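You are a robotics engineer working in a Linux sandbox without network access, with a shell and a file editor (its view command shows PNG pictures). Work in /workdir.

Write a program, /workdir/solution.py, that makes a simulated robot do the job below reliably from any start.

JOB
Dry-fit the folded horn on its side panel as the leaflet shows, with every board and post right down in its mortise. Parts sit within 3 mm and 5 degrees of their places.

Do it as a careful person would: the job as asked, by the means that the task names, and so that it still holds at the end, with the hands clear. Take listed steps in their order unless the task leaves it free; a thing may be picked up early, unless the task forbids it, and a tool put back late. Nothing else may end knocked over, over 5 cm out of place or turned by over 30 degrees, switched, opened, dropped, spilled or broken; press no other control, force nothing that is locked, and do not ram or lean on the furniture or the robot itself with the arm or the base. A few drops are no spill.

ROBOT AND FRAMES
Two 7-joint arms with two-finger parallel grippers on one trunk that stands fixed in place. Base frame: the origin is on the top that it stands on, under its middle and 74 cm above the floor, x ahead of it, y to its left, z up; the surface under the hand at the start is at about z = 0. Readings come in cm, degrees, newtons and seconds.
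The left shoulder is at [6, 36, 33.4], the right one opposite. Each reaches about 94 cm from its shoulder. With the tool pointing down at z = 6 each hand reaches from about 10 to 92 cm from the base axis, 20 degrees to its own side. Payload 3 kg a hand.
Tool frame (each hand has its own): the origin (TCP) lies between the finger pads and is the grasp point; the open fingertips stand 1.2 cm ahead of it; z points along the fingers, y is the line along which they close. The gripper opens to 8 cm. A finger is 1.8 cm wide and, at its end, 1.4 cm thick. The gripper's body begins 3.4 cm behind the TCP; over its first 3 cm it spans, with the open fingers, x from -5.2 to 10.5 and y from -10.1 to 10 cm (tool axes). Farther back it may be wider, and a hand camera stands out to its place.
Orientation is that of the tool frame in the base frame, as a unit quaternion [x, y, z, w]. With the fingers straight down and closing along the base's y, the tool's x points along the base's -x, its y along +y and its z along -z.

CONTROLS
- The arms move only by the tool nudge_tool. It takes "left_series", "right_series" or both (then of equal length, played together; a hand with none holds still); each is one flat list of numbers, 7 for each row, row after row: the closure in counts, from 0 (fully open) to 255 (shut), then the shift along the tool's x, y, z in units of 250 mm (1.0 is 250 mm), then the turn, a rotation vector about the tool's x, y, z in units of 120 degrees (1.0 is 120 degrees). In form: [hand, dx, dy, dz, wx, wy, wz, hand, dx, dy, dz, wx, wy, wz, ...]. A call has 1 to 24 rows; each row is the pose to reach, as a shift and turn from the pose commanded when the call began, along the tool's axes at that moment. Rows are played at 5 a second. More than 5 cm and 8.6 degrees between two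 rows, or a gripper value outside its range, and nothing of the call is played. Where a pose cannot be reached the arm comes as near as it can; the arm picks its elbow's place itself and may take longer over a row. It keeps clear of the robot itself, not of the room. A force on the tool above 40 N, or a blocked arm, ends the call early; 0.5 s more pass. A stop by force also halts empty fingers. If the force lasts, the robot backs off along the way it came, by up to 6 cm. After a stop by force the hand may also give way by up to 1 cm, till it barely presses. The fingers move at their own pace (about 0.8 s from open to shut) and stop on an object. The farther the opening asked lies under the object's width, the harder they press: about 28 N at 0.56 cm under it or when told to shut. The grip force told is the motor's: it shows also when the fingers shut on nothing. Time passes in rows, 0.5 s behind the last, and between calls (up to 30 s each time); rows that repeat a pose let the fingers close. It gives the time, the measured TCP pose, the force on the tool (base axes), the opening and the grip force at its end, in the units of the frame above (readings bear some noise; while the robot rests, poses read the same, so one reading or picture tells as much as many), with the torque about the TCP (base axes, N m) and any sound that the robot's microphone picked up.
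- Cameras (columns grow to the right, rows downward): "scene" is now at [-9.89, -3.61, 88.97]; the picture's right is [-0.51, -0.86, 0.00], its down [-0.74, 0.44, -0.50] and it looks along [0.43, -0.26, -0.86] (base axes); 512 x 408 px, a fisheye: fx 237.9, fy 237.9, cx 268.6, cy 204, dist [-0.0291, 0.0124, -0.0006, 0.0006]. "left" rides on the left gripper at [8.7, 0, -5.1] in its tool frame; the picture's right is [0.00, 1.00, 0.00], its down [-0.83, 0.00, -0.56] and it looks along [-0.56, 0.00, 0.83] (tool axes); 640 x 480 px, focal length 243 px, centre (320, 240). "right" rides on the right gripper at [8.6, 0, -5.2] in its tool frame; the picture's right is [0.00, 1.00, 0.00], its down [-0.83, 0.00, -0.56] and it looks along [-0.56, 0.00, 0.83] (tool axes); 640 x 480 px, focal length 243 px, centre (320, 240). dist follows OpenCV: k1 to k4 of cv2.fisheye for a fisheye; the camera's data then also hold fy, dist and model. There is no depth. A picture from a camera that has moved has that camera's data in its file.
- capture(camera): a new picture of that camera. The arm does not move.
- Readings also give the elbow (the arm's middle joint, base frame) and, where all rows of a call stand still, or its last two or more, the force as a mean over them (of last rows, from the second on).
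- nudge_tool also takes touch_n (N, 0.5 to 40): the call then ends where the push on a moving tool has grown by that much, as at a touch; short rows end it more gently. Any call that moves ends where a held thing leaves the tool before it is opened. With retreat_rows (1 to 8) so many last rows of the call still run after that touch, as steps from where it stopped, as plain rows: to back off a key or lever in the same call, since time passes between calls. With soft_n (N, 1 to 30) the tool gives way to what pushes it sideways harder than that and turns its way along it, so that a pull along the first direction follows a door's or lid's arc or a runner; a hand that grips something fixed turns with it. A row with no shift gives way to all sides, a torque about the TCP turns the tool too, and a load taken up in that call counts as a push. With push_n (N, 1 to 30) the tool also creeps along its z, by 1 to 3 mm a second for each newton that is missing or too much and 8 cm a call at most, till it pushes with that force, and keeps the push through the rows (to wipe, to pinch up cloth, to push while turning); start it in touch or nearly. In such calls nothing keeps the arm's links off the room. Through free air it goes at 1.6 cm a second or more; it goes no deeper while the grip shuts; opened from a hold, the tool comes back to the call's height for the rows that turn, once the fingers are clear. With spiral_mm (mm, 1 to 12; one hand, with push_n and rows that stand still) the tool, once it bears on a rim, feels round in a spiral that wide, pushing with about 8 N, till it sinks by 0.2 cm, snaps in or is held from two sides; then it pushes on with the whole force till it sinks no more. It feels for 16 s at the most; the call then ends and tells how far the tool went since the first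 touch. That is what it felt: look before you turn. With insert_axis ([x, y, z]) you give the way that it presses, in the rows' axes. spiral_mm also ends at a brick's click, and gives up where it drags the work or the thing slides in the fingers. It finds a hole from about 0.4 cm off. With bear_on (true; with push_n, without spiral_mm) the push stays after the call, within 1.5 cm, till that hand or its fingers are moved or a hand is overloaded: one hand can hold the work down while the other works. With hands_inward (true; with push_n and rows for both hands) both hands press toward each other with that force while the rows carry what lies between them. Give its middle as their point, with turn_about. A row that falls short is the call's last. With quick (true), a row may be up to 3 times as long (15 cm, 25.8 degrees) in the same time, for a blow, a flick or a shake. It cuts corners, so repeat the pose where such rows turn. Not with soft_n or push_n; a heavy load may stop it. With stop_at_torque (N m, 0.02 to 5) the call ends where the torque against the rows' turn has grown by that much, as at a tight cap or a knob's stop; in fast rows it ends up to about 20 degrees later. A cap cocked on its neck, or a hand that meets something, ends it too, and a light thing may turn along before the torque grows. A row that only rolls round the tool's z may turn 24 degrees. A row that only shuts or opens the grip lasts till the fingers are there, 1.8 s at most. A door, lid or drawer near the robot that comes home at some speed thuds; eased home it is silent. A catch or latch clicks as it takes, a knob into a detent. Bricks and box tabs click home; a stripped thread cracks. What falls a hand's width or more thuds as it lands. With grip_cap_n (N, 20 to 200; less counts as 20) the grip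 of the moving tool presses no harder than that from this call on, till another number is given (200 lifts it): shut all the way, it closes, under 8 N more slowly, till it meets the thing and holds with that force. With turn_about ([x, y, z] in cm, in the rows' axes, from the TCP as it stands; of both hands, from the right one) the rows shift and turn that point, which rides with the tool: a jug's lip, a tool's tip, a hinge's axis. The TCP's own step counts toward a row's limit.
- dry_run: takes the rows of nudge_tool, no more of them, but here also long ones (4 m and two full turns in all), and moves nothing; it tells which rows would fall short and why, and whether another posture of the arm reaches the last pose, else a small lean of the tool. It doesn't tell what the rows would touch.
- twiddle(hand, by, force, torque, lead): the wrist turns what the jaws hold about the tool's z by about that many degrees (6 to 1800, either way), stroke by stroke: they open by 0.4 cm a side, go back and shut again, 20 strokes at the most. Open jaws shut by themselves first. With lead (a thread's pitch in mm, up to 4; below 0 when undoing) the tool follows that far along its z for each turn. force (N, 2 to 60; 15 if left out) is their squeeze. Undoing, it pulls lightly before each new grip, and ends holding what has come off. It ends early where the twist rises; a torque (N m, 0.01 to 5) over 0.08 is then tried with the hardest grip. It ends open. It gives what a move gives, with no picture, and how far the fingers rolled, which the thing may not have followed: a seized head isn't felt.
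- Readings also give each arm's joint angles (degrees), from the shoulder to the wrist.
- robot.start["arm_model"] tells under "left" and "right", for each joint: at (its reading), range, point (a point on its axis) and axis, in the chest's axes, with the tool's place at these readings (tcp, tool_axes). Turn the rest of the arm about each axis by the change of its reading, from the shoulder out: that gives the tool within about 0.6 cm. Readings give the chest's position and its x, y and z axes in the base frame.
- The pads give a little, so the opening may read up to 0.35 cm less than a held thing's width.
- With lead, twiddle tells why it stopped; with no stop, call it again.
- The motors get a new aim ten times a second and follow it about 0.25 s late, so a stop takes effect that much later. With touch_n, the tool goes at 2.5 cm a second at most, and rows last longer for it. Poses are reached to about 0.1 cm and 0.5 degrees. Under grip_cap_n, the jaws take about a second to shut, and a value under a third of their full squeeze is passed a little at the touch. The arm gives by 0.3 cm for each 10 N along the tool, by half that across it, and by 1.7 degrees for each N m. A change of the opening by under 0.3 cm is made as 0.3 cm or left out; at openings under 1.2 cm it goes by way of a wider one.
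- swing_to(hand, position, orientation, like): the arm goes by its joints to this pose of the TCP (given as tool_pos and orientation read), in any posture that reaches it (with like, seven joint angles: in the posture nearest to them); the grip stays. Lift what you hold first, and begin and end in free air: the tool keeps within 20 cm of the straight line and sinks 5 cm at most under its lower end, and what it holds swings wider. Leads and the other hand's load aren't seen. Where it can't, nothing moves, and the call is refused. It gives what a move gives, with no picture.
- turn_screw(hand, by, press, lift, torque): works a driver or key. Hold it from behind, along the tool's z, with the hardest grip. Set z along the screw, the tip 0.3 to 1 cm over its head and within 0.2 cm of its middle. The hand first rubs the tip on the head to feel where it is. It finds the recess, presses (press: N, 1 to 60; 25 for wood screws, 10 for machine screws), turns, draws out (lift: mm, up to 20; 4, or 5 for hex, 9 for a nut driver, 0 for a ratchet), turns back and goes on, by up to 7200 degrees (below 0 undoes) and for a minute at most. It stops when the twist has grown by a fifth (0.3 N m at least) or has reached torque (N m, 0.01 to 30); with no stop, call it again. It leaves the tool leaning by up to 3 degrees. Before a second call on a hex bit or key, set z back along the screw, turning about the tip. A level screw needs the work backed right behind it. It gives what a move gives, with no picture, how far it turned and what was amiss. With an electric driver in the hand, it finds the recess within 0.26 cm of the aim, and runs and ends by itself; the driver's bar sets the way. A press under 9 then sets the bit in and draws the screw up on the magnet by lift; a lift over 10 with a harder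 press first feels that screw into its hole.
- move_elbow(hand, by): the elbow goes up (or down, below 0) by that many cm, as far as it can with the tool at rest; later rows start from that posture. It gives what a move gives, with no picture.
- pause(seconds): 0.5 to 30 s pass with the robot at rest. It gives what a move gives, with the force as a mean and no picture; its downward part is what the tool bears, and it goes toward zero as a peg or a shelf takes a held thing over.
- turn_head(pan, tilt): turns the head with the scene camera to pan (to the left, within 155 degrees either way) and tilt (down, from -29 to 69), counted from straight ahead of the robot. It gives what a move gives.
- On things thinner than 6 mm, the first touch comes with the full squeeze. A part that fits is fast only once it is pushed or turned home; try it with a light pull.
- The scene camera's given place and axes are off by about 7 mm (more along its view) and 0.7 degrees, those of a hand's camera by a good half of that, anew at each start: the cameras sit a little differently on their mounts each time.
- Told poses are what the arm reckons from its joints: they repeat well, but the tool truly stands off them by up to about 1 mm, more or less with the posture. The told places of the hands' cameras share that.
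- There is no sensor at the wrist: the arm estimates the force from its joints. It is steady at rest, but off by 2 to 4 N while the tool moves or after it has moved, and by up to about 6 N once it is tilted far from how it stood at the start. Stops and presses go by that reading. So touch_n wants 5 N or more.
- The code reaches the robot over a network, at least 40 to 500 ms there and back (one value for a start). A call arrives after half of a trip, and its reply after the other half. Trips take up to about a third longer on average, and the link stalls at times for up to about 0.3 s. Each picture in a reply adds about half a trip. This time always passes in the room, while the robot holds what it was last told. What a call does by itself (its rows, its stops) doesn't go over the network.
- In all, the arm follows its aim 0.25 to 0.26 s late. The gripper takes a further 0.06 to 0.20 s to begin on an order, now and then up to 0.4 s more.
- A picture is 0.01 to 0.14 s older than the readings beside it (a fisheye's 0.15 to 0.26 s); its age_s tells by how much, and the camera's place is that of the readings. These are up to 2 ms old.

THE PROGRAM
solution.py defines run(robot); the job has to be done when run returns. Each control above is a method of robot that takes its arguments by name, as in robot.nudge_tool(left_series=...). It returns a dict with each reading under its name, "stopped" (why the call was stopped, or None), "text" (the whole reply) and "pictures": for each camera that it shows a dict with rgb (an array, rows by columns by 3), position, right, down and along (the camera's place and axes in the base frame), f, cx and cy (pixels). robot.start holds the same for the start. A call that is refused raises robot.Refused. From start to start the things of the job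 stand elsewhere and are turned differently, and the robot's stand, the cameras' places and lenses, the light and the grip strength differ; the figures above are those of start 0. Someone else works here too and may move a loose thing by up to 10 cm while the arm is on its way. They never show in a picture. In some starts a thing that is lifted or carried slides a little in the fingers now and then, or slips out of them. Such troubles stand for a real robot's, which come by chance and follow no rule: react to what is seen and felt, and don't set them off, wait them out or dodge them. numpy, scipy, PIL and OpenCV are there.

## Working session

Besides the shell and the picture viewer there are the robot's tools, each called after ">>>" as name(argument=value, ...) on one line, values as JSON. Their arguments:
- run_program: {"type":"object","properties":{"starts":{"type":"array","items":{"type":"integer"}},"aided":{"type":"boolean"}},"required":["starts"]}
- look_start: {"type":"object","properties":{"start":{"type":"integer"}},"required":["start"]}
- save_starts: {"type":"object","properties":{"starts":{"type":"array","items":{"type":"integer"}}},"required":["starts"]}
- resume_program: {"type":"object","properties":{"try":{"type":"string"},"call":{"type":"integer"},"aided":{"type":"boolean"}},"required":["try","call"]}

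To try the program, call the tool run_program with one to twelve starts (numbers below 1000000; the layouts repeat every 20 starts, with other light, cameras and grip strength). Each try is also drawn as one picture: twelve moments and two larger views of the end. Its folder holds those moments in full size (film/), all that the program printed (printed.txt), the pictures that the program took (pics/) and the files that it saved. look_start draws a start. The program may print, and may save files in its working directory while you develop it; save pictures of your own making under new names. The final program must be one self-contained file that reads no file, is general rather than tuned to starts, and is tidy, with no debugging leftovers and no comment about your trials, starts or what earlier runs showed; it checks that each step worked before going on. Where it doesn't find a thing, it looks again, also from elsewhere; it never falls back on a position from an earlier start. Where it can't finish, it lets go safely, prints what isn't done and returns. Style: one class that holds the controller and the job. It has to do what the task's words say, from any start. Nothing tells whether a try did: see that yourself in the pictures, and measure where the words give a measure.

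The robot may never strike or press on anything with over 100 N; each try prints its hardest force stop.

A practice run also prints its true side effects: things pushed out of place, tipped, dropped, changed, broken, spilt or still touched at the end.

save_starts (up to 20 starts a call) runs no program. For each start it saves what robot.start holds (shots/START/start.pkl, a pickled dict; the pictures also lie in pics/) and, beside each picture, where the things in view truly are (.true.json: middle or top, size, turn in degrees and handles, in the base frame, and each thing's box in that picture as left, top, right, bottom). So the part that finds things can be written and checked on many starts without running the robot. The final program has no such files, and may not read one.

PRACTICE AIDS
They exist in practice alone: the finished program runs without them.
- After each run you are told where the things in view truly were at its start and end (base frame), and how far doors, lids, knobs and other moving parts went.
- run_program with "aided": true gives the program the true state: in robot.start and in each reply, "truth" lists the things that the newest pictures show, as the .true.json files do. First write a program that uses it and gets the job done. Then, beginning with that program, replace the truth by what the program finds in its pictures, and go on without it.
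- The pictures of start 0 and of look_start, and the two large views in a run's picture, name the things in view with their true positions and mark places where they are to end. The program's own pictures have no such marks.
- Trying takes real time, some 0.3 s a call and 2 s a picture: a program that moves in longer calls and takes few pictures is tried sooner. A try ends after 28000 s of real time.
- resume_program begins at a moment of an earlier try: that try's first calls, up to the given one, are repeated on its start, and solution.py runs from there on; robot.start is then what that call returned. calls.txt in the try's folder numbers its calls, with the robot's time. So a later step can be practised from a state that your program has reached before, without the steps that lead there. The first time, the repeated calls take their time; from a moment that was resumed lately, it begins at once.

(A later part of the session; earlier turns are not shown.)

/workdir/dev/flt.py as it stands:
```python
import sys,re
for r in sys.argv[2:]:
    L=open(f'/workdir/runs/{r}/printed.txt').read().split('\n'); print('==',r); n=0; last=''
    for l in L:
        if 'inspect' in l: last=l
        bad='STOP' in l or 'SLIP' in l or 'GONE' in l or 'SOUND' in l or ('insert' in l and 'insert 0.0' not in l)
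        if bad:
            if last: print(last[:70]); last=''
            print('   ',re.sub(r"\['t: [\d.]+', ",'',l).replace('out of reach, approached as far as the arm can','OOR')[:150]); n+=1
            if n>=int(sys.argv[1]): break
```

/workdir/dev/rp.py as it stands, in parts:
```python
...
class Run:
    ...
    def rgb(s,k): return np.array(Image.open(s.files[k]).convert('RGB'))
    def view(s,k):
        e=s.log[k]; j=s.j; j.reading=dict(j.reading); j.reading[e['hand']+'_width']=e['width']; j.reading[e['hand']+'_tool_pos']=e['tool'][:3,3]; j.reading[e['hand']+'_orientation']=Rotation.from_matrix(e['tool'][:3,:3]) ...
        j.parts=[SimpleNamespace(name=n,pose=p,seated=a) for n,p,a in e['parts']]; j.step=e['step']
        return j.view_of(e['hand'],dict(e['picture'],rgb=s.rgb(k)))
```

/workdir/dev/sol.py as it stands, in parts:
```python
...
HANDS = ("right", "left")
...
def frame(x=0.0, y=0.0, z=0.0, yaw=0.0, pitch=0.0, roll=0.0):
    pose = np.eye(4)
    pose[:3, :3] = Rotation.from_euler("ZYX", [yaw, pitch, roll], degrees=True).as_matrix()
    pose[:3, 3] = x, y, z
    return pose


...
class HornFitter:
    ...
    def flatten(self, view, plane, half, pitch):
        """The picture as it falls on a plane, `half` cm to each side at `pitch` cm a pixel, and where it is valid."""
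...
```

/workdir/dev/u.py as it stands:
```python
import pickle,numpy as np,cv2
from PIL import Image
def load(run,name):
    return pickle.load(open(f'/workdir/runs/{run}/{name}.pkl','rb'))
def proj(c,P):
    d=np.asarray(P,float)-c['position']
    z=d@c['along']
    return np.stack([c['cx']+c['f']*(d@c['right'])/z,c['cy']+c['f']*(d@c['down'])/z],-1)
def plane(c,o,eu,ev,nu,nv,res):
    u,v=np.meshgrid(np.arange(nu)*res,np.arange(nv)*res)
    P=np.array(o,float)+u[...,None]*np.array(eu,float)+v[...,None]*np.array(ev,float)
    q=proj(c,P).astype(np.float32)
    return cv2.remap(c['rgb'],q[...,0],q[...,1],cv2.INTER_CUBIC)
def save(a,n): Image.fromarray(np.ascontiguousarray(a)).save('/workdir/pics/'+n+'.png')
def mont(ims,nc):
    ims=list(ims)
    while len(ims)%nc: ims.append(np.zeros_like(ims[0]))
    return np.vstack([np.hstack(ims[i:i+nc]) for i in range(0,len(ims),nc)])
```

>>> run_program(starts=[3,11,4,7], aided=true)

```text
start 3: the program ran to its end; ended at 460 s after 311 calls; force stops 5, the hardest at 44 N; side effects: none; picture: runs/010_start3/film.png
truly, at the start (base frame, cm): spine board middle [39.0, 26.4, 5.0], turned 0.0 degrees; long divider middle [39.0, 19.2, 5.0], turned 0.0 degrees; medium divider middle [39.0, -33.2, 5.0], turned 0.0 degrees; short divider middle [34.0, -29.6, 5.0], turned 0.0 degrees; deflector board middle [34.0, 15.6, 5.0], turned 0.0 degrees; baffle board middle [39.0, -36.8, 5.0], turned 0.0 degrees; end board middle [39.0, 22.8, 5.0], turned 0.0 degrees; end board middle [39.0, -40.4, 5.0], turned 0.0 degrees; beech brace post middle [46.0, 15.6, 5.0], turned 90.0 degrees; beech brace post middle [46.0, -29.6, 5.0], turned 90.0 degrees; leaflet middle [63.8, -5.1, 13.3], turned -93.0 degrees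; ceramic resistor middle [47.5, 41.0, 1.5], turned -90.0 degrees; red capacitor middle [47.6, 49.0, 2.5], turned -90.0 degrees; ceramic resistor middle [41.8, 41.0, 1.5], turned -90.0 degrees; mortised side panel middle [39.0, -7.0, 0.8], turned -90.0 degrees; yellow capacitor middle [41.9, 49.0, 2.2], turned -90.0 degrees
truly, at the end (base frame, cm): spine board middle [48.9, -7.0, 5.3], turned -90.0 degrees; long divider middle [37.9, -1.1, 5.3], turned 0.0 degrees; medium divider middle [41.3, -4.9, 5.3], turned 5.0 degrees; short divider middle [35.5, -10.6, 5.3], turned 5.0 degrees; deflector board middle [45.1, -17.1, 5.3], turned -135.0 degrees; baffle board middle [29.1, -2.7, 5.3], turned -90.0 degrees; end board middle [38.7, 7.1, 7.2], turned 0.0 degrees; end board middle [39.0, -20.8, 5.3], turned 0.0 degrees; beech brace post middle [33.5, -16.0, 5.3], turned 60.0 degrees; beech brace post middle [41.8, 8.6, 2.4], turned -6.0 degrees; crossover board middle [39.0, 72.0, 2.7], turned -90.0 degrees; red capacitor middle [47.6, 49.0, 2.5], turned -90.0 degrees; leaflet middle [63.9, 72.0, 13.3], turned -90.0 degrees; ceramic resistor middle [47.5, 41.0, 1.5], turned -90.0 degrees
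 row 6 (right hand): the force on the tool passed its limit at 43 N (the readings are from after the stop); the commanded pose is now the measured one ['t: 408.9', "right joints allow a turn about the tool's z of: [100.0, -300.0]", 'stops so far: 4, the hardest at 44 N', 'stopped in row 6 (right hand): the force on the tool passed its limit at 43 N (the readings are from after the stop); the commanded pose is now the measured one']
[409s #80] hold [ -0.032   0.013   0.141   0.143 -10.168] 0.742
[409s #80]    truth [ 0.17 -0.06  0.24] 12 SLIP
[409s #80] insert 0.3 [ 0.452  0.221  1.858  0.199 -0.573  0.229] [ -1.198  -1.501 -22.6  ] [ 0.31 -0.08 -0.03]
[411s #81] hold [-0.041  0.011  0.119  0.2   -9.781] 0.705
[411s #81]    truth [ 0.21 -0.09  0.2 ] 11 SLIP
[415s #81] STOP right stopped in row 6 (right hand): the force on the tool passed its limit at 42 N (the readings are from after the stop); the commanded pose is now the measured one ['t: 415.0', "right joints allow a turn about the tool's z of: [100.0, -300.0]", 'stops so far: 5, the hardest at 44 N', 'stopped in row 6 (right hand): the force on the tool passed its limit at 42 N (the readings are from after the stop); the commanded pose is now the measured one']
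[415s #82] hold [-0.037  0.016  0.129  0.249 -9.727] 0.72
[415s #82]    truth [ 0.19 -0.06  0.2 ] 11 SLIP
[415s #82] insert -0.3 [-0.193  0.219  1.797 -0.029 -0.229  0.229] [ -2.3     0.097 -18.7  ] [-0.07 -0.3  -0.33]
[417s #83] hold [-0.042  0.017  0.112  0.241 -9.514] 0.758
[417s #83]    truth [ 0.16 -0.09  0.24] 11 SLIP
[423s #84] after [0.174 0.325 0.048 0.152 0.    0.   ] 0.373
[427s #85] inspect end board right (0, 0, np.float64(0.0), 0, 2.7) [ 0.06  -0.019  0.057  0.067  0.     0.   ] 0.938
[435s #85] grip 0.87 [ 0.018 -0.045  0.003 -0.115  0.458 -0.002] [-1.2, 0.1, 2.8]
[435s #86] hold [-0.027  0.037  0.059 -0.007  0.079] 0.909
[435s #86]    truth [0.   0.06 0.1 ] 0 
[435s #86] held [-0.036  0.037  0.059 -0.007  0.079  0.   ] [ 0.066  0.033  0.003 -0.002 -0.458 -0.115]
[440s #87] hold [-0.051  0.007  0.014  0.032  0.698] 0.812
[440s #87]    truth [-0.01 -0.04  0.01] 0 
[446s #88] hold [-0.025  0.007  0.087  0.033  0.192] 0.784
[446s #88]    truth [-0.02  0.01  0.03] 0 
[451s #89] hold [-0.025  0.012  0.101  0.063  0.218] 0.753
[451s #89]    truth [ 0.   -0.03  0.12] 0 
[451s #89] insert 0.0 [ 0.007  0.047 -0.02  -0.051 -0.    -0.344] [-3.299 -1.004 15.2  ] [-0.06  0.34  0.  ]
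[457s #90] after [0.039 0.023 0.069 0.243 0.    0.   ] 0.946

start 11: the program ran to its end; ended at 224 s after 125 calls; force stops 0; side effects: none; picture: runs/010_start11/film.png
truly, at the start (base frame, cm): spine board middle [29.0, 26.4, 5.0], turned 0.0 degrees; long divider middle [29.0, 19.2, 5.0], turned 0.0 degrees; medium divider middle [29.0, -33.2, 5.0], turned 0.0 degrees; short divider middle [24.0, -29.6, 5.0], turned 0.0 degrees; deflector board middle [24.0, 15.6, 5.0], turned 0.0 degrees; baffle board middle [29.0, -36.8, 5.0], turned 0.0 degrees; end board middle [29.0, 22.8, 5.0], turned 0.0 degrees; end board middle [29.0, -40.4, 5.0], turned 0.0 degrees; beech brace post middle [36.0, 15.6, 5.0], turned 90.0 degrees; beech brace post middle [36.0, -29.6, 5.0], turned 90.0 degrees; leaflet middle [54.4, -15.7, 13.3], turned -89.0 degrees; ceramic resistor middle [37.5, 41.0, 1.5], turned -90.0 degrees; ceramic resistor middle [31.8, 41.0, 1.5], turned -90.0 degrees; red capacitor middle [37.6, 49.0, 2.5], turned -90.0 degrees; yellow capacitor middle [31.8, 49.0, 2.2], turned -90.0 degrees; mortised side panel middle [29.0, -7.0, 0.8], turned -90.0 degrees
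truly, at the end (base frame, cm): spine board middle [38.9, -7.0, 5.3], turned 90.0 degrees; long divider middle [27.8, -1.0, 5.3], turned 0.0 degrees; medium divider middle [31.3, -4.9, 5.3], turned -175.0 degrees; short divider middle [25.8, -29.6, 5.3], turned 0.0 degrees; deflector board middle [24.0, 15.6, 5.0], turned 0.0 degrees; baffle board middle [29.0, -36.8, 5.0], turned 0.0 degrees; end board middle [29.0, 22.8, 5.0], turned 0.0 degrees; end board middle [29.0, -40.4, 5.0], turned 0.0 degrees; beech brace post middle [36.0, 15.6, 5.0], turned 90.0 degrees; beech brace post middle [36.0, -29.6, 5.0], turned 90.0 degrees; mortised side panel middle [29.0, -7.0, 0.8], turned -90.0 degrees; leaflet middle [54.4, -15.7, 13.3], turned -89.0 degrees
09  0.064] 0.877
[134s #27]    truth [-0.03 -0.06 -0.03] 0 
[140s #28] hold [-0.004  0.002  0.096 -0.029 -0.172] 0.849
[140s #28]    truth [-0.02 -0.01 -0.02] 0 
[140s #28] insert 0.0 [ 0.027  0.03   0.02   0.197  0.115 -0.229] [-3.299 -2.201  8.5  ] [ 0.08 -0.11  0.01]
[146s #29] after [-0.022  0.026  0.053  0.208  0.     0.   ] 0.995
[162s #30] inspect medium divider left (180, 180, np.float64(0.0), 0, 2.7) [ 0.169 -0.011  0.079 -0.058  0.     0.   ] 0.923
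[170s #30] grip 0.88 [-0.009 -0.001  0.027  0.001  0.229  0.149] [-0.8, 0.5, 1.1]
[170s #31] hold [ 0.087 -0.002  0.122 -0.226  0.602] 0.91
[170s #31]    truth [-0.07 -0.08 -0.08] 0 
[170s #31] held [ 0.024 -0.001  0.123 -0.226  0.602  0.   ] [-0.015 -0.001  0.027  0.149  0.229 -0.   ]
[180s #32] hold [ 0.075  0.004  0.112 -0.218  0.481] 0.932
[180s #32]    truth [ 0.09  0.   -0.14] 0 
[186s #33] hold [ 0.066 -0.002  0.134 -0.139  0.713] 0.818
[186s #33]    truth [ 0.08  0.02 -0.05] 0 
[192s #34] hold [ 0.085  0.014  0.106 -0.227  0.243] 0.791
[192s #34]    truth [ 0.02 -0.01 -0.08] 0 
[192s #34] insert 0.0 [-0.018  0.08  -0.03   0.069 -0.11  -0.128] [ 1.512 -2.333  8.6  ] [-0.046 -0.066  0.01 ]
[199s #35] after [ 0.045  0.088  0.115 -0.356  0.     0.   ] 0.965
[206s #36] inspect short divider left (180, 180, np.float64(3.0), 0, 2.7) [ 0.17  -0.014  0.064  0.07   0.     0.   ] 0.915
[214s #36] grip 0.88 [-0.006 -0.021  0.077 -0.114  0.115  0.048] [0.4, 1.5, 0.4]
[214s #37] hold [ 0.058  0.009  0.132 -0.413  0.61 ] 0.898
[214s #37]    truth [-0.08 -0.02 -0.02] 0 
[214s #37] held [-0.006  0.031  0.164 -0.413  0.61   0.   ] [-0.006 -0.012  0.083  0.048  0.115  0.114]
[217s #37] STOP left stopped in row 4 (left hand): the held thing left the tool; the commanded pose is now the measured one ['t: 217.2', "left joints allow a turn about the tool's z of: [120.0, -240.0]", 'stopped in row 4 (left hand): the held thing left the tool; the commanded pose is now the measured one']
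Traceback (most recent call last):
  File "solution.py", line 870, in run
    job.run()
    ~~~~~~~^^
  File "solution.py", line 785, in run
    self.place(part, plan, self.pick(part, plan), side if plan is plans[-1] else (0.0, 0.0))
    ~~~~~~~~~~^^^^^^^^^^^^^^^^^^^^^^^^^^^^^^^^^^^^^^^^^^^^^^^^^^^^^^^^^^^^^^^^^^^^^^^^^^^^^^
  File "solution.py", line 746, in place
    held = self.regard(part, hand, held)
  File "solution.py", line 734, in regard
    raise Unfinished(f"the {part.name} fell")
<run_path>.Unfinished: the short divider fell

start 4: the program ran to its end; ended at 564 s after 305 calls; force stops 0; side effects: none; picture: runs/010_start4/film.png
truly, at the start (base frame, cm): spine board middle [39.0, 6.4, 5.0], turned 0.0 degrees; long divider middle [39.0, -0.8, 5.0], turned 0.0 degrees; medium divider middle [39.0, -53.2, 5.0], turned 0.0 degrees; short divider middle [34.0, -49.6, 5.0], turned 0.0 degrees; deflector board middle [34.0, -4.4, 5.0], turned 0.0 degrees; baffle board middle [39.0, -56.8, 5.0], turned 0.0 degrees; end board middle [39.0, 2.8, 5.0], turned 0.0 degrees; end board middle [39.0, -60.4, 5.0], turned 0.0 degrees; beech brace post middle [46.0, -4.4, 5.0], turned 90.0 degrees; beech brace post middle [46.0, -49.6, 5.0], turned 90.0 degrees; leaflet middle [63.0, -30.1, 13.3], turned -89.0 degrees; ceramic resistor middle [47.5, 21.0, 1.5], turned -90.0 degrees; mortised side panel middle [39.0, -27.0, 0.8], turned -90.0 degrees; ceramic resistor middle [41.8, 21.0, 1.5], turned -90.0 degrees; red capacitor middle [47.6, 29.0, 2.5], turned -90.0 degrees; yellow capacitor middle [41.9, 29.0, 2.2], turned -90.0 degrees
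truly, at the end (base frame, cm): spine board middle [48.8, -27.0, 5.3], turned 90.0 degrees; long divider middle [37.8, -21.0, 5.3], turned 0.0 degrees; medium divider middle [41.2, -24.9, 5.3], turned 5.0 degrees; short divider middle [35.4, -30.6, 5.3], turned 5.0 degrees; deflector board middle [45.1, -37.1, 5.3], turned 45.0 degrees; baffle board middle [29.1, -22.7, 5.3], turned -90.0 degrees; end board middle [39.0, -13.2, 5.3], turned 0.0 degrees; end board middle [39.0, -40.8, 5.3], turned 0.0 degrees; beech brace post middle [33.5, -36.0, 5.3], turned 61.0 degrees; beech brace post middle [42.5, -17.1, 5.3], turned -180.0 degrees; crossover board middle [39.0, 52.0, 2.7], turned -90.0 degrees; large copper coil middle [47.0, 74.0, 1.3], turned 90.0 degrees; leaflet middle [63.8, 52.0, 13.3], turned -90.0 degrees
h [ 0.08 -0.03 -0.09] 0 
[467s #71] hold [-0.031  0.01  -0.039 -0.093 -0.498] 0.545
[467s #71]    truth [ 0.07  0.03 -0.1 ] 0 
[467s #71] insert 0.0 [-0.07  -0.021  0.12  -0.132  0.147 -0.08 ] [ 1.621 -2.688  8.3  ] [ 0.162 -0.199  0.09 ]
[475s #72] after [-0.052  0.022  0.085 -0.044  0.     0.   ] 0.716
[479s #73] inspect end board left (0, 0, np.float64(0.0), 0, 2.7) [-0.13   0.019  0.088  0.089  0.     0.   ] 0.827
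[489s #73] grip 0.88 [ 0.007 -0.011 -0.043 -0.114  0.23   0.107] [0.2, -0.4, -1.0]
[489s #74] hold [ 0.008  0.029  0.031 -0.542  0.233] 0.77
[489s #74]    truth [-0.01 -0.   -0.02] 0 
[489s #74] held [-0.017  0.03   0.031 -0.542  0.233  0.   ] [ 0.031 -0.001 -0.043  0.107 -0.229 -0.114]
[494s #75] hold [-0.044  0.022  0.094  0.154  0.291] 0.658
[494s #75]    truth [-0.   -0.03  0.01] 0 
[501s #76] hold [-0.001 -0.001  0.069 -0.017  0.522] 0.646
[501s #76]    truth [ 0.01 -0.08 -0.05] 0 
[507s #77] hold [ 0.    -0.012  0.089 -0.137  0.207] 0.728
[507s #77]    truth [-0.05 -0.04  0.04] 0 
[507s #77] insert 0.0 [-0.002  0.012 -0.02   0.013  0.231  0.225] [-3.115  1.876  8.9  ] [ 0.401 -0.177 -0.1  ]
[515s #78] after [ 0.008  0.012  0.041 -0.055  0.     0.   ] 0.82
[525s #79] inspect end board right (0, 0, np.float64(0.0), 0, 2.7) [ 0.058 -0.013  0.041  0.023  0.     0.   ] 0.906
[535s #79] grip 0.88 [ 0.122 -0.027  0.035  0.229  0.344  0.094] [-0.7, -2.2, 0.5]
[535s #80] hold [ 0.024  0.088  0.098  0.053 -0.094] 0.918
[535s #80]    truth [0.11 0.09 0.12] 0 
[535s #80] held [ 0.034  0.088  0.098  0.053 -0.094  0.   ] [ 0.158  0.051  0.036  0.093 -0.344  0.229]
[540s #81] hold [-0.031 -0.008  0.037  0.059  0.398] 0.866
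[540s #81]    truth [-0.09 -0.1   0.03] 0 
[547s #82] hold [-0.03  -0.006  0.048  0.104  0.316] 0.845
[547s #82]    truth [-0.01 -0.07  0.08] 0 
[553s #82] STOP right stopped in row 9 (right hand): the force on the tool changed by as much as was asked; the commanded pose now lies on the row's line, as far along as the tool got ['t: 552.7', "right joints allow a turn about the tool's z of: [180.0, -200.0]", "stopped in row 9 (right hand): the force on the tool changed by as much as was asked; the commanded pose now lies on the row's line, as far along as the tool got"]
[553s #83] hold [-0.034 -0.01   0.052  0.046  0.164] 0.845
[553s #83]    truth [0.01 0.05 0.07] 0 
[553s #83] insert 0.0 [ 0.013 -0.065  0.02  -0.018 -0.    -0.115] [-0.201  0.9    0.6  ] [ 0.01 -0.07  0.07]
[560s #84] after [0.    0.028 0.07  0.219 0.    0.   ] 0.995

start 7: the program ran to its end; ended at 391 s after 220 calls; force stops 0; side effects: none; picture: runs/010_start7/film.png
truly, at the start (base frame, cm): spine board middle [34.0, 6.4, 5.0], turned 0.0 degrees; long divider middle [34.0, -0.8, 5.0], turned 0.0 degrees; medium divider middle [34.0, -53.2, 5.0], turned 0.0 degrees; short divider middle [29.0, -49.6, 5.0], turned 0.0 degrees; deflector board middle [29.0, -4.4, 5.0], turned 0.0 degrees; baffle board middle [34.0, -56.8, 5.0], turned 0.0 degrees; end board middle [34.0, 2.8, 5.0], turned 0.0 degrees; end board middle [34.0, -60.4, 5.0], turned 0.0 degrees; beech brace post middle [41.0, -4.4, 5.0], turned 90.0 degrees; beech brace post middle [41.0, -49.6, 5.0], turned 90.0 degrees; leaflet middle [59.1, -27.7, 13.3], turned -92.0 degrees; mortised side panel middle [34.0, -27.0, 0.8], turned -90.0 degrees; ceramic resistor middle [42.5, 21.0, 1.5], turned -90.0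 degrees; ceramic resistor middle [36.8, 21.0, 1.5], turned -90.0 degrees; red capacitor middle [42.6, 29.0, 2.5], turned -90.0 degrees; yellow capacitor middle [36.9, 29.0, 2.2], turned -90.0 degrees
truly, at the end (base frame, cm): spine board middle [44.0, -27.0, 5.3], turned -90.0 degrees; long divider middle [32.9, -16.9, 3.2], turned 0.0 degrees; medium divider middle [36.0, -21.0, 3.3], turned 3.0 degrees; short divider middle [30.2, -26.7, 2.9], turned 4.0 degrees; deflector board middle [37.4, -34.8, 2.0], turned 47.0 degrees; baffle board middle [35.5, -42.9, 2.8], turned -7.0 degrees; end board middle [34.0, 2.8, 5.0], turned 0.0 degrees; end board middle [34.0, -60.4, 5.0], turned 0.0 degrees; beech brace post middle [28.5, -36.0, 5.3], turned 89.0 degrees; beech brace post middle [37.7, -11.7, 2.4], turned 179.0 degrees; leaflet middle [59.1, -27.7, 13.3], turned -92.0 degrees; mortised side panel middle [34.0, -27.0, 0.8], turned -90.0 degrees; leaflet middle [58.8, 52.0, 13.3], turned -90.0 degrees; crossover board middle [34.0, 52.0, 2.7], turned -90.0 degrees; large copper coil middle [42.0, 74.0, 1.3], turned 90.0 degrees; small copper coil middle [42.0, 82.5, 1.0], turned 90.0 degrees
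5] 0 
[299s #51] hold [ 0.066  0.004  0.052 -0.005  0.409] 0.432
[299s #51]    truth [-0.1   0.03 -0.  ] 0 
[305s #52] hold [ 0.106 -0.024  0.038  0.     0.319] 0.365
[305s #52]    truth [-0.13  0.02  0.03] 0 
[305s #52] insert 0.0 [ 0.028 -0.023 -0.03   0.267  0.202  0.085] [-2.2  1.4 10.1] [0.32 0.03 0.04]
[312s #53] after [ 0.048 -0.037 -0.026  0.     0.     0.   ] 0.826
[323s #54] inspect post left (300, 0, 0, 0, 2.7) [-0.067 -0.001  0.017  0.     0.     0.   ] 0.79
[332s #54] grip 1.71 [-0.036  0.019 -0.034  0.099 -0.057 -0.063] [0.8, -0.1, -0.2]
[332s #55] hold [-0.007  0.008 -0.004  0.005 -0.189] 0.599
[332s #55]    truth [ 0.06 -0.01  0.12] 0 
[332s #55] held [ 0.013  0.008 -0.004  0.005 -0.189  0.   ] [-0.028  0.032 -0.034 -0.063 -0.057  0.099]
[338s #56] hold [ 0.036 -0.017  0.018  0.001 -0.053] 0.642
[338s #56]    truth [0.02 0.01 0.08] 0 
[345s #57] hold [ 0.091 -0.128 -0.008  0.001  0.069] 0.599
[345s #57]    truth [ 0.05 -0.02  0.1 ] 0 
[351s #58] hold [ 0.099 -0.155 -0.019 -0.001  0.443] 0.497
[351s #58]    truth [ 0.02 -0.03  0.18] 0 
[351s #58] insert 0.0 [ 0.047 -0.091 -0.03  -0.193 -0.072  0.256] [-1.704  3.598  8.1  ] [ 0.09 -0.23 -0.01]
[358s #59] after [ 0.067 -0.065  0.005  0.     0.     0.   ] 0.527
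[376s #61] inspect baffle right (180, 180, np.float64(0.0), 0, 2.7) [-0.072  0.042  0.077  0.034  0.     0.   ] 0.946
[385s #61] grip 0.87 [ 0.065  0.017 -0.018 -0.229 -0.    -0.205] [-1.5, 0.7, 0.4]
[385s #62] hold [ 0.082 -0.07   0.023 -0.179 -0.118] 0.733
[385s #62]    truth [ 0.09 -0.03 -0.02] 0 
[385s #62] held [ 0.095 -0.07   0.023 -0.179 -0.118 -0.   ] [-0.065  0.041 -0.018 -0.205  0.     0.229]
[391s #62] STOP right stopped in row 5 (right hand): the held thing left the tool; the commanded pose is now the measured one ['t: 390.6', "right joints allow a turn about the tool's z of: [170.0, -240.0]", 'stopped in row 5 (right hand): the held thing left the tool; the commanded pose is now the measured one']
Traceback (most recent call last):
  File "solution.py", line 870, in run
    job.run()
    ~~~~~~~^^
  File "solution.py", line 785, in run
    self.place(part, plan, self.pick(part, plan), side if plan is plans[-1] else (0.0, 0.0))
    ~~~~~~~~~~^^^^^^^^^^^^^^^^^^^^^^^^^^^^^^^^^^^^^^^^^^^^^^^^^^^^^^^^^^^^^^^^^^^^^^^^^^^^^^
  File "solution.py", line 746, in place
    held = self.regard(part, hand, held)
  File "solution.py", line 734, in regard
    raise Unfinished(f"the {part.name} fell")
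<run_path>.Unfinished: the baffle fell
```

```bash
cd /workdir; python3 dev/flt.py 7 010_start3 010_start11 010_start4 010_start7 | cut -c1-170
```

```text
== 010_start3
[252s #48] inspect post right (0, 60, 0, 0, 2.7) [ 0.028 -0.01   0.076
    [266s #50]    truth [ 0.02  0.05 -0.  ] 1 SLIP
    [271s #50] STOP right stopped in row 6 (right hand): the force on the tool changed by as much as was asked; the commanded pose now lies on the row's l
    [271s #51]    truth [-0.15 -0.06 -2.6 ] 2 SLIP
    [273s #52]    truth [-0.13 -0.09  0.43] 2 SLIP
    [278s #53]    truth [-0.36 -0.03  0.21] 4 SLIP
[286s #55] inspect post right (60, 330, 0, 0, 2.7) [0.014 0.009 0.102 
    [294s #56]    truth [-0.01  0.01  0.06] 1 SLIP
[365s #68] inspect end board right (0, 0, np.float64(0.0), 0, 2.7) [0.
    [383s #70] STOP right stopped in row 6 (right hand): the force on the tool changed by as much as was asked; the commanded pose now lies on the row's l
== 010_start11
[206s #36] inspect short divider left (180, 180, np.float64(3.0), 0, 2
    [217s #37] STOP left stopped in row 4 (left hand): the held thing left the tool; the commanded pose is now the measured one "left joints allow a turn 
== 010_start4
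[84s #18] inspect spine right (0, 0, np.float64(0.0), 0, 2.7) [-0.04  
    [113s #22]    truth [ 0.08 -0.1   0.1 ] 1 SLIP
[333s #54] inspect post left (330, 330, 0, 0, 2.7) [-0.147  0.046  0.0
    [342s #55]    truth [ 0.11  0.03 -0.02] 1 SLIP
    [363s #58]    truth [-0.04 -0.05  0.09] 1 SLIP
[525s #79] inspect end board right (0, 0, np.float64(0.0), 0, 2.7) [ 0
    [553s #82] STOP right stopped in row 9 (right hand): the force on the tool changed by as much as was asked; the commanded pose now lies on the row's l
== 010_start7
[376s #61] inspect baffle right (180, 180, np.float64(0.0), 0, 2.7) [-
    [391s #62] STOP right stopped in row 5 (right hand): the held thing left the tool; the commanded pose is now the measured one "right joints allow a tu
```

View /workdir/runs/010_start7/film.png

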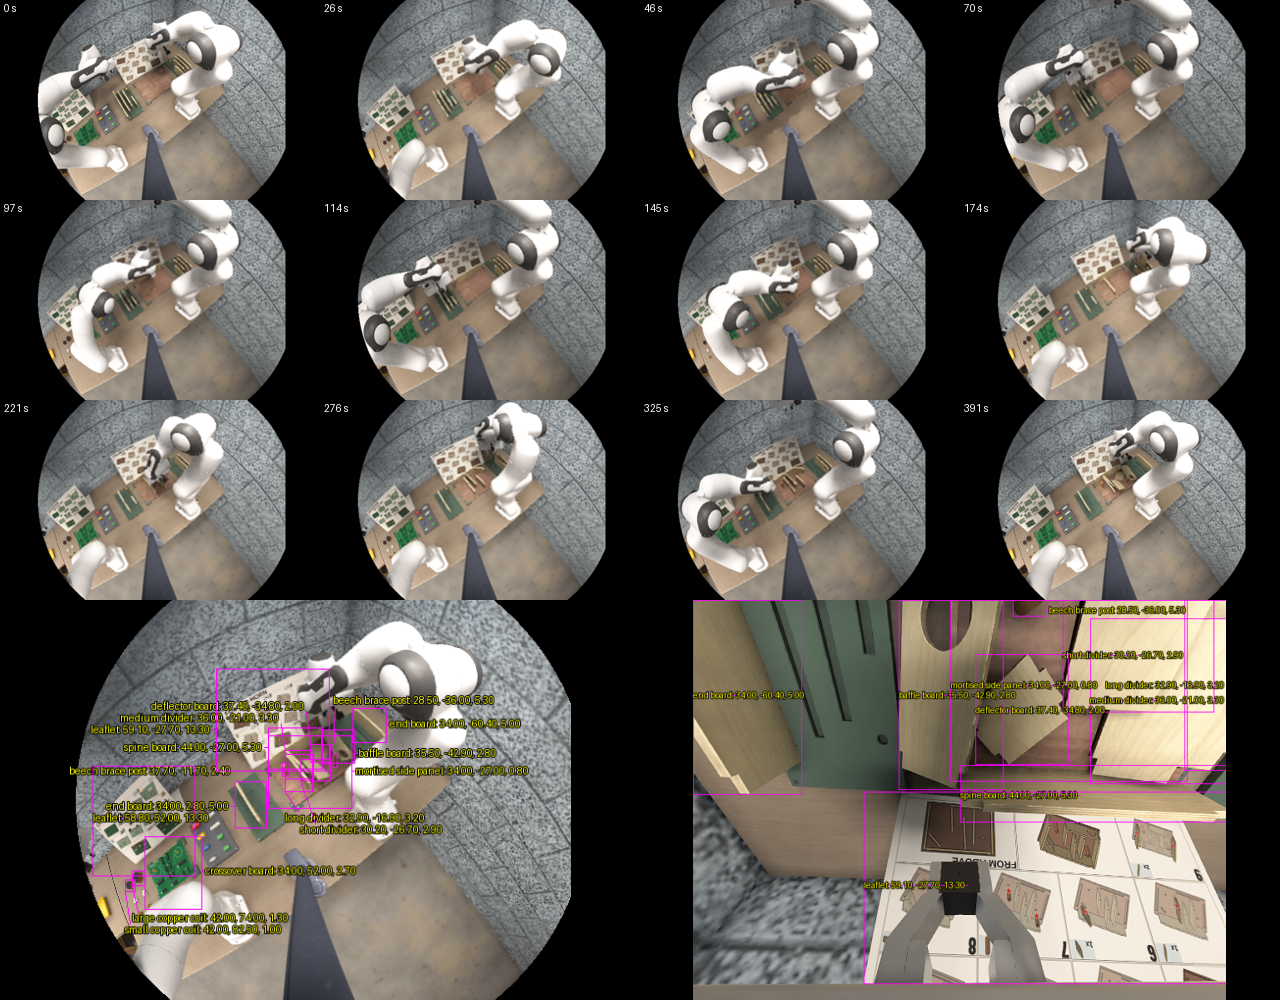

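```bash
cd /workdir; grep -A16 "252s #48" runs/010_start3/printed.txt | cut -c1-150; grep -h "insert" runs/010_start{3,4,7,11}/printed.txt | cut -c1-130 | awk 'NR<=45'
```

```text
[252s #48] inspect post right (0, 60, 0, 0, 2.7) [ 0.028 -0.01   0.076 -0.     0.     0.   ] 0.832
[260s #48] grip 1.73 [ 0.029  0.025  0.053 -0.229 -0.114  0.16 ] [-2.3, 1.1, 0.9]
[260s #49] hold [-0.197  0.005  0.203 -0.2   -2.489] 0.595
[260s #49]    truth [ 0.02 -0.02  0.15] 0 
[260s #49] held [ 0.063  0.004  0.208 -0.2   -2.489  0.   ] [ 0.017 -0.048  0.053  0.16   0.115 -0.229]
[266s #50] hold [0.125 0.034 0.044 0.097 0.698] 0.709
[266s #50]    truth [ 0.02  0.05 -0.  ] 1 SLIP
[271s #50] STOP right stopped in row 6 (right hand): the force on the tool changed by as much as was asked; the commanded pose now lies on the row's l
[271s #51] hold [ 0.558  0.027 -2.865 -0.048 -1.738] 0.395
[271s #51]    truth [-0.15 -0.06 -2.6 ] 2 SLIP
[273s #52] hold [ 0.126 -0.011  0.41   0.075  2.257] 0.365
[273s #52]    truth [-0.13 -0.09  0.43] 2 SLIP
[278s #53] hold [ 0.522  0.032 -0.077  0.005  0.802] 0.445
[278s #53]    truth [-0.36 -0.03  0.21] 4 SLIP
[278s #53] insert 0.0 [ 0.338 -0.1    0.162 -0.185 -0.34  -0.129] [ 1.781  3.111 18.6  ] [-0.329  0.029  0.08 ]
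[284s #54] after [ 0.086  0.323 -0.012  0.     0.     0.   ] 0.25
[286s #55] inspect post right (60, 330, 0, 0, 2.7) [0.014 0.009 0.102 0.    0.    0.   ] 0.856
[86s #22] insert 0.0 [ 0.02   0.053 -0.     0.01   0.047  0.001] [-0.406 -1.298  7.1  ] [-0.251 -0.109 -0.08 ]
[120s #28] insert 0.0 [ 0.032 -0.015  0.01  -0.004  0.     0.   ] [-2.99   2.015 10.1  ] [ 0.229 -0.111 -0.02 ]
[159s #34] insert 0.0 [ 0.047  0.032  0.02   0.188 -0.109 -0.12 ] [-4.896  1.426 13.4  ] [-0.478 -0.069 -0.1  ]
[200s #40] insert 0.0 [-0.006 -0.034 -0.02  -0.015 -0.116  0.006] [-0.819  3.088 10.6  ] [0.164 0.035 0.05 ]
[236s #46] insert 0.0 [-0.016  0.034 -0.01   0.168 -0.009  0.045] [-0.161 -4.1    8.   ] [-0.035 -0.021  0.04 ]
[278s #53] insert 0.0 [ 0.338 -0.1    0.162 -0.185 -0.34  -0.129] [ 1.781  3.111 18.6  ] [-0.329  0.029  0.08 ]
[310s #59] insert 0.0 [ 0.102 -0.006 -0.019 -0.275 -0.238 -0.081] [ 0.383 -1.858 12.2  ] [-0.074 -0.112  0.03 ]
[355s #66] insert 0.0 [ 0.003  0.019  0.    -0.048  0.     0.162] [-2.403  2.797  9.2  ] [-0.04  0.29 -0.18]
[390s #74] insert 0.0 [ 0.089  0.152  2.037  0.084 -0.344  0.344] [  0.409  -7.3   -19.8  ] [-0.02  0.14 -0.09]
[397s #76] insert 0.15 [ 0.33   0.221  1.978  0.199 -0.459  0.229] [  1.294   5.002 -23.3  ] [-0.26  0.12 -0.03]
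[403s #78] insert -0.15 [ 0.05   0.192  1.888  0.084 -0.458  0.344] [ -1.296  -3.502 -23.2  ] [ 0.48  -0.079 -0.03 ]
[409s #80] insert 0.3 [ 0.452  0.221  1.858  0.199 -0.573  0.229] [ -1.198  -1.501 -22.6  ] [ 0.31 -0.08 -0.03]
[415s #82] insert -0.3 [-0.193  0.219  1.797 -0.029 -0.229  0.229] [ -2.3     0.097 -18.7  ] [-0.07 -0.3  -0.33]
[451s #89] insert 0.0 [ 0.007  0.047 -0.02  -0.051 -0.    -0.344] [-3.299 -1.004 15.2  ] [-0.06  0.34  0.  ]
[113s #22] insert 0.0 [-0.055 -0.034 -0.009 -0.022  0.256  0.324] [-2.502  2.498 10.4  ] [ 0.25  0.35 -0.13]
[153s #28] insert 0.0 [ 0.067  0.043 -0.01  -0.059 -0.115  0.115] [-3.1   -0.602 11.2  ] [-0.13  0.21 -0.11]
[193s #34] insert 0.0 [ 0.055  0.029 -0.02   0.206 -0.005  0.114] [0.229 1.486 8.2  ] [-0.005 -0.06   0.01 ]
[233s #40] insert 0.0 [ 0.013 -0.027 -0.032 -0.138 -0.11  -0.11 ] [ 0.702 -1.165 11.2  ] [ 0.034 -0.073 -0.02 ]
[273s #46] insert 0.0 [-0.053 -0.013  0.    -0.077 -0.141  0.018] [-2.972  2.26  14.2  ] [0.283 0.099 0.1  ]
[314s #52] insert 0.0 [ 0.019 -0.043 -0.01  -0.211 -0.18   0.058] [-1.303  3.499  9.8  ] [-0.02 -0.05 -0.05]
[363s #58] insert 0.0 [ 0.101  0.05  -0.07   0.183 -0.167  0.115] [1.679 1.683 4.7  ] [ 0.032 -0.016  0.01 ]
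[420s #65] insert 0.0 [ 0.047 -0.021 -0.17   0.174 -0.114 -0.115] [-0.1 -0.2  3.6] [-0.04  0.16 -0.02]
[467s #71] insert 0.0 [-0.07  -0.021  0.12  -0.132  0.147 -0.08 ] [ 1.621 -2.688  8.3  ] [ 0.162 -0.199  0.09 ]
[507s #77] insert 0.0 [-0.002  0.012 -0.02   0.013  0.231  0.225] [-3.115  1.876  8.9  ] [ 0.401 -0.177 -0.1  ]
[553s #83] insert 0.0 [ 0.013 -0.065  0.02  -0.018 -0.    -0.115] [-0.201  0.9    0.6  ] [ 0.01 -0.07  0.07]
[103s #22] insert 0.0 [ 0.053  0.039 -0.02  -0.126  0.047 -0.   ] [-4.4   -0.305  7.2  ] [-0.34 -0.19 -0.15]
[142s #28] insert 0.0 [-0.018 -0.058 -0.006  0.165 -0.    -0.115] [-1.1   -0.401  9.1  ] [0.06 0.   0.02]
[189s #34] insert 0.0 [ 0.056 -0.     0.    -0.058 -0.124  0.224] [-1.365 -0.684 17.7  ] [0.237 0.18  0.15 ]
[226s #40] insert 0.0 [ 0.08  -0.002 -0.011  0.004 -0.101  0.053] [-5.822  0.006 14.9  ] [ 0.103 -0.079 -0.06 ]
[264s #46] insert 0.0 [-0.017 -0.066 -0.     0.293  0.079 -0.168] [-1.273  1.697 12.7  ] [0.325 0.099 0.03 ]
[305s #52] insert 0.0 [ 0.028 -0.023 -0.03   0.267  0.202  0.085] [-2.2  1.4 10.1] [0.32 0.03 0.04]
[351s #58] insert 0.0 [ 0.047 -0.091 -0.03  -0.193 -0.072  0.256] [-1.704  3.598  8.1  ] [ 0.09 -0.23 -0.01]
[103s #22] insert 0.0 [-0.021 -0.009 -0.01   0.093 -0.067  0.162] [-2.401  2.599 10.3  ] [ 0.18 -0.01 -0.23]
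[140s #28] insert 0.0 [ 0.027  0.03   0.02   0.197  0.115 -0.229] [-3.299 -2.201  8.5  ] [ 0.08 -0.11  0.01]
[192s #34] insert 0.0 [-0.018  0.08  -0.03   0.069 -0.11  -0.128] [ 1.512 -2.333  8.6  ] [-0.046 -0.066  0.01 ]
```

```bash
cd /workdir/dev; python3 - <<'EOF'
from rp import *
r=Run('010_start3')
ims=[cv2.resize(r.rgb(k)[::-1,::-1],(400,300),interpolation=cv2.INTER_AREA) for k in (19,21,43,45,49,50,51,53,63)]
save(mont(ims,3),'a')
EOF
```

```text
(no output)
```

View /workdir/pics/a.png

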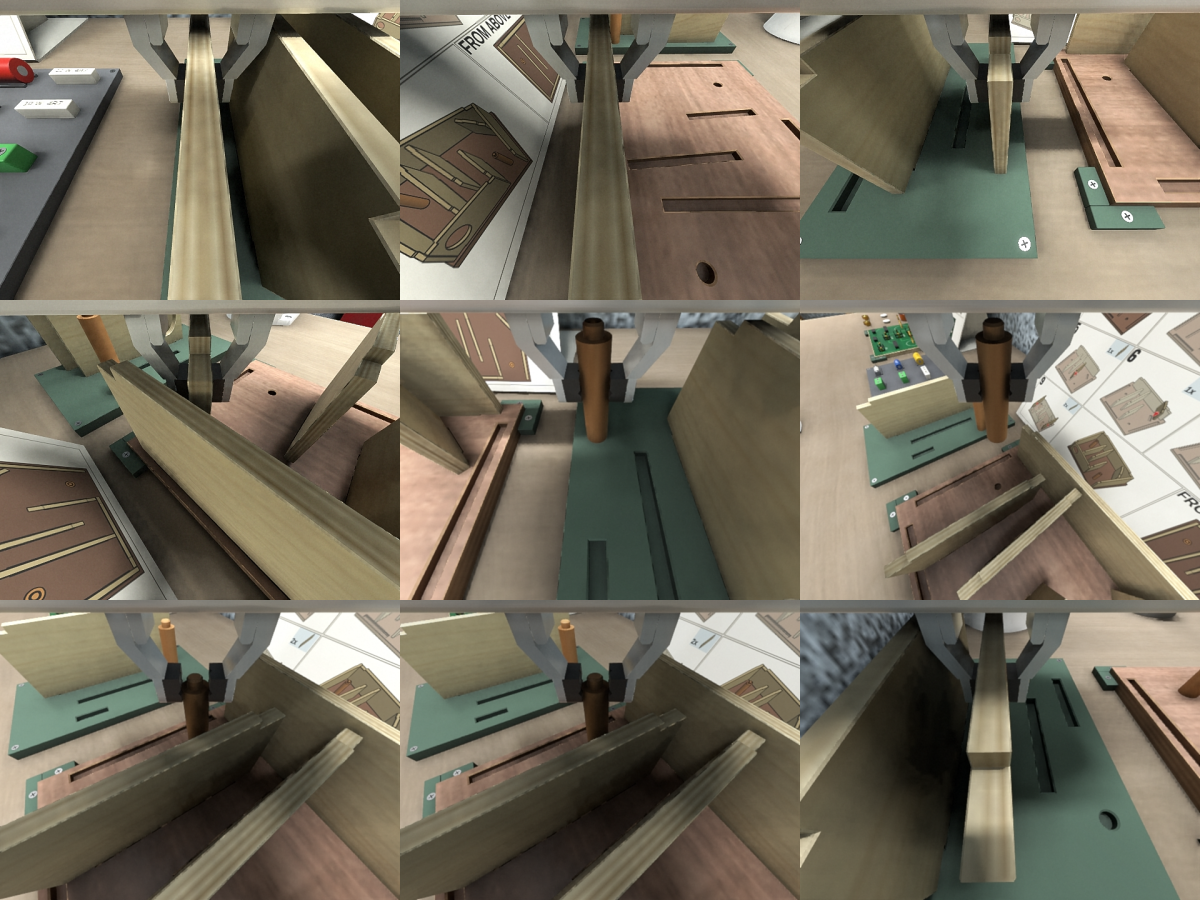

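```bash
cd /workdir/dev; python3 - <<'EOF'
from rp import *
rows=[]
for name in ('010_start3','008_start15','010_start7'):
    r=Run(name); ks=[k for k in range(1,20) if r.log[k]['by']=='survey']
    for k in ks:
        v=r.view(k); h=r.log[k]['hand']; side=1 if h=='left' else -1
        im,ok=r.j.flatten(v,r.j.panel[h]@frame(0,side*28,7.8),(17,11),0.085)
        rows.append(np.clip(im*ok[...,None],0,255).astype(np.uint8))
    print(name,ks,[r.log[k]['hand'] for k in ks])
save(mont(rows[:15],3),'a')
EOF
```

```text
010_start3 [7, 8, 9, 15, 16, 17] ['right', 'right', 'right', 'left', 'left', 'left']
008_start15 [7, 8, 9, 15, 16, 17] ['right', 'right', 'right', 'left', 'left', 'left']
010_start7 [7, 8, 9, 15, 16, 17] ['right', 'right', 'right', 'left', 'left', 'left']
```

View /workdir/pics/a.png

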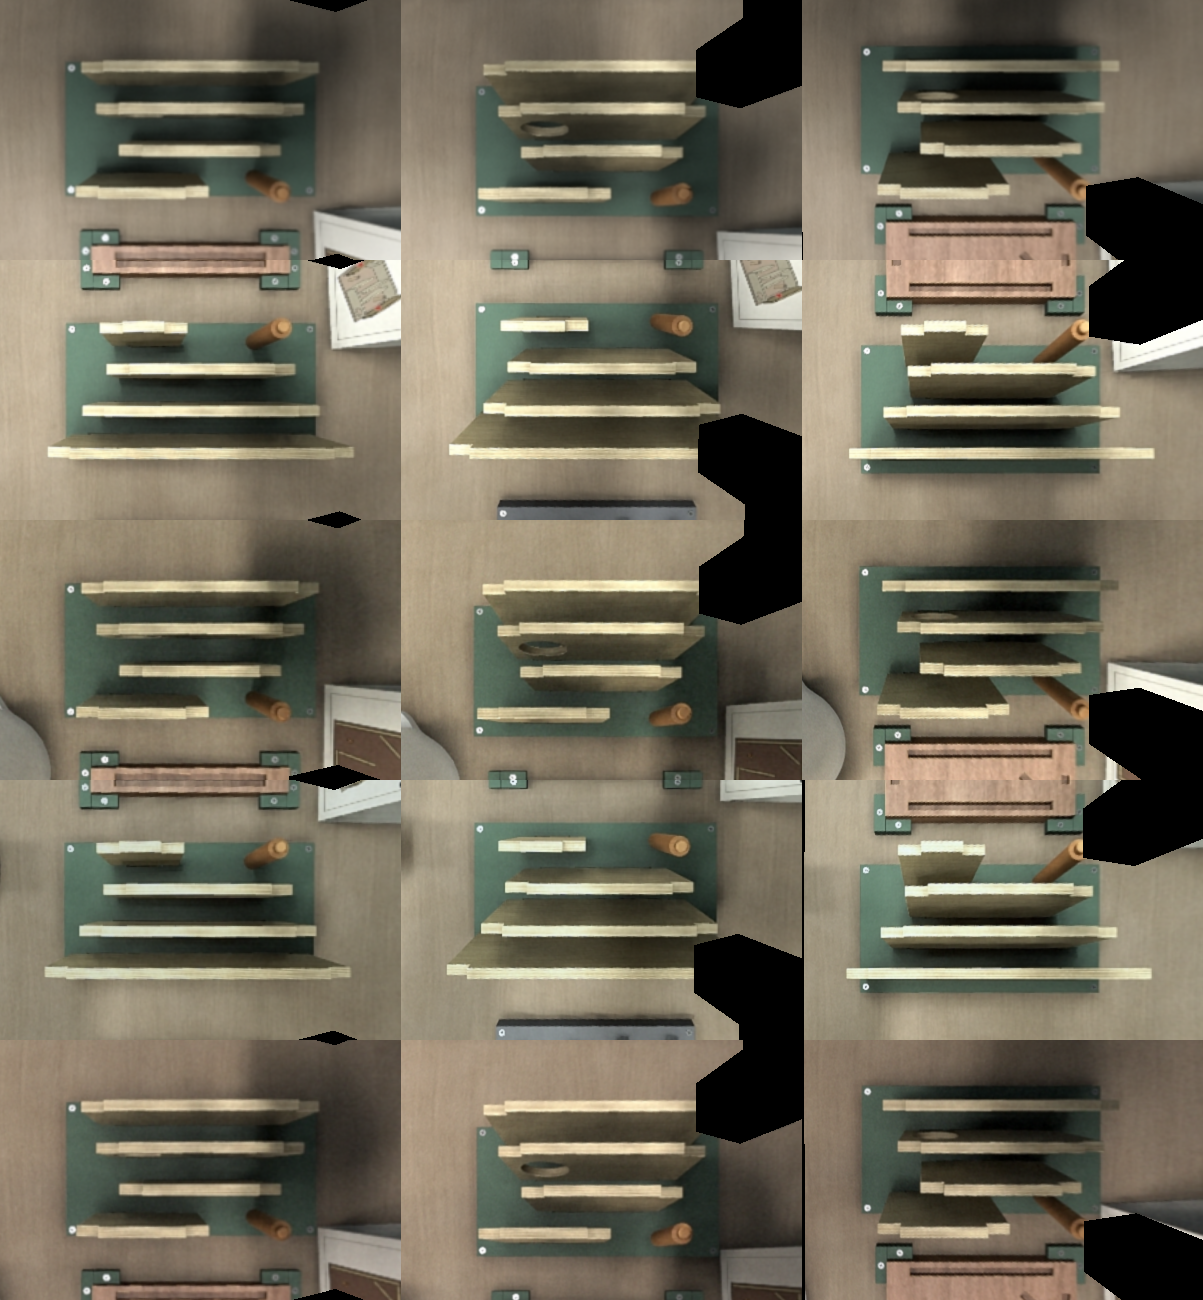

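```bash
cd /workdir/dev; cat > t_surv0.py <<'EOF'
from rp import *
import warnings; warnings.simplefilter('ignore')
rows=[]
for name in ('010_start3','008_start15','010_start7','008_start2','008_start5','008_start16'):
    r=Run(name)
    for h in HANDS:
        ks=[k for k in range(1,22) if r.log[k]['by']=='survey' and r.log[k]['hand']==h]
        side=1 if h=='left' else -1; B=[];O=[]
        for k in ks:
            im,ok=r.j.flatten(r.view(k),r.j.panel[h]@frame(0,side*28,7.4),(18,12),0.12)
            L=np.log(im+8)
            top=cv2.morphologyEx(L[...,:2].mean(2),cv2.MORPH_TOPHAT,cv2.getStructuringElement(cv2.MORPH_ELLIPSE,(15,15)))
            o=L[...,0]-L[...,2]; o-=np.median(o[ok])
            B.append(np.where(ok,top,np.nan)); O.append(np.where(ok,o,np.nan))
        b=np.nan_to_num(np.nanmin(B,0)); o=np.nan_to_num(np.nanmin(O,0))
        rows+=[np.clip(np.dstack([b*500,b*500,(b>0.1)*255]),0,255).astype(np.uint8),np.clip(np.dstack([o*400,o*400,(o>0.25)*255]),0,255).astype(np.uint8)]
save(mont(rows,4),'a')
EOF
python3 t_surv0.py
```

```text
(no output)
```

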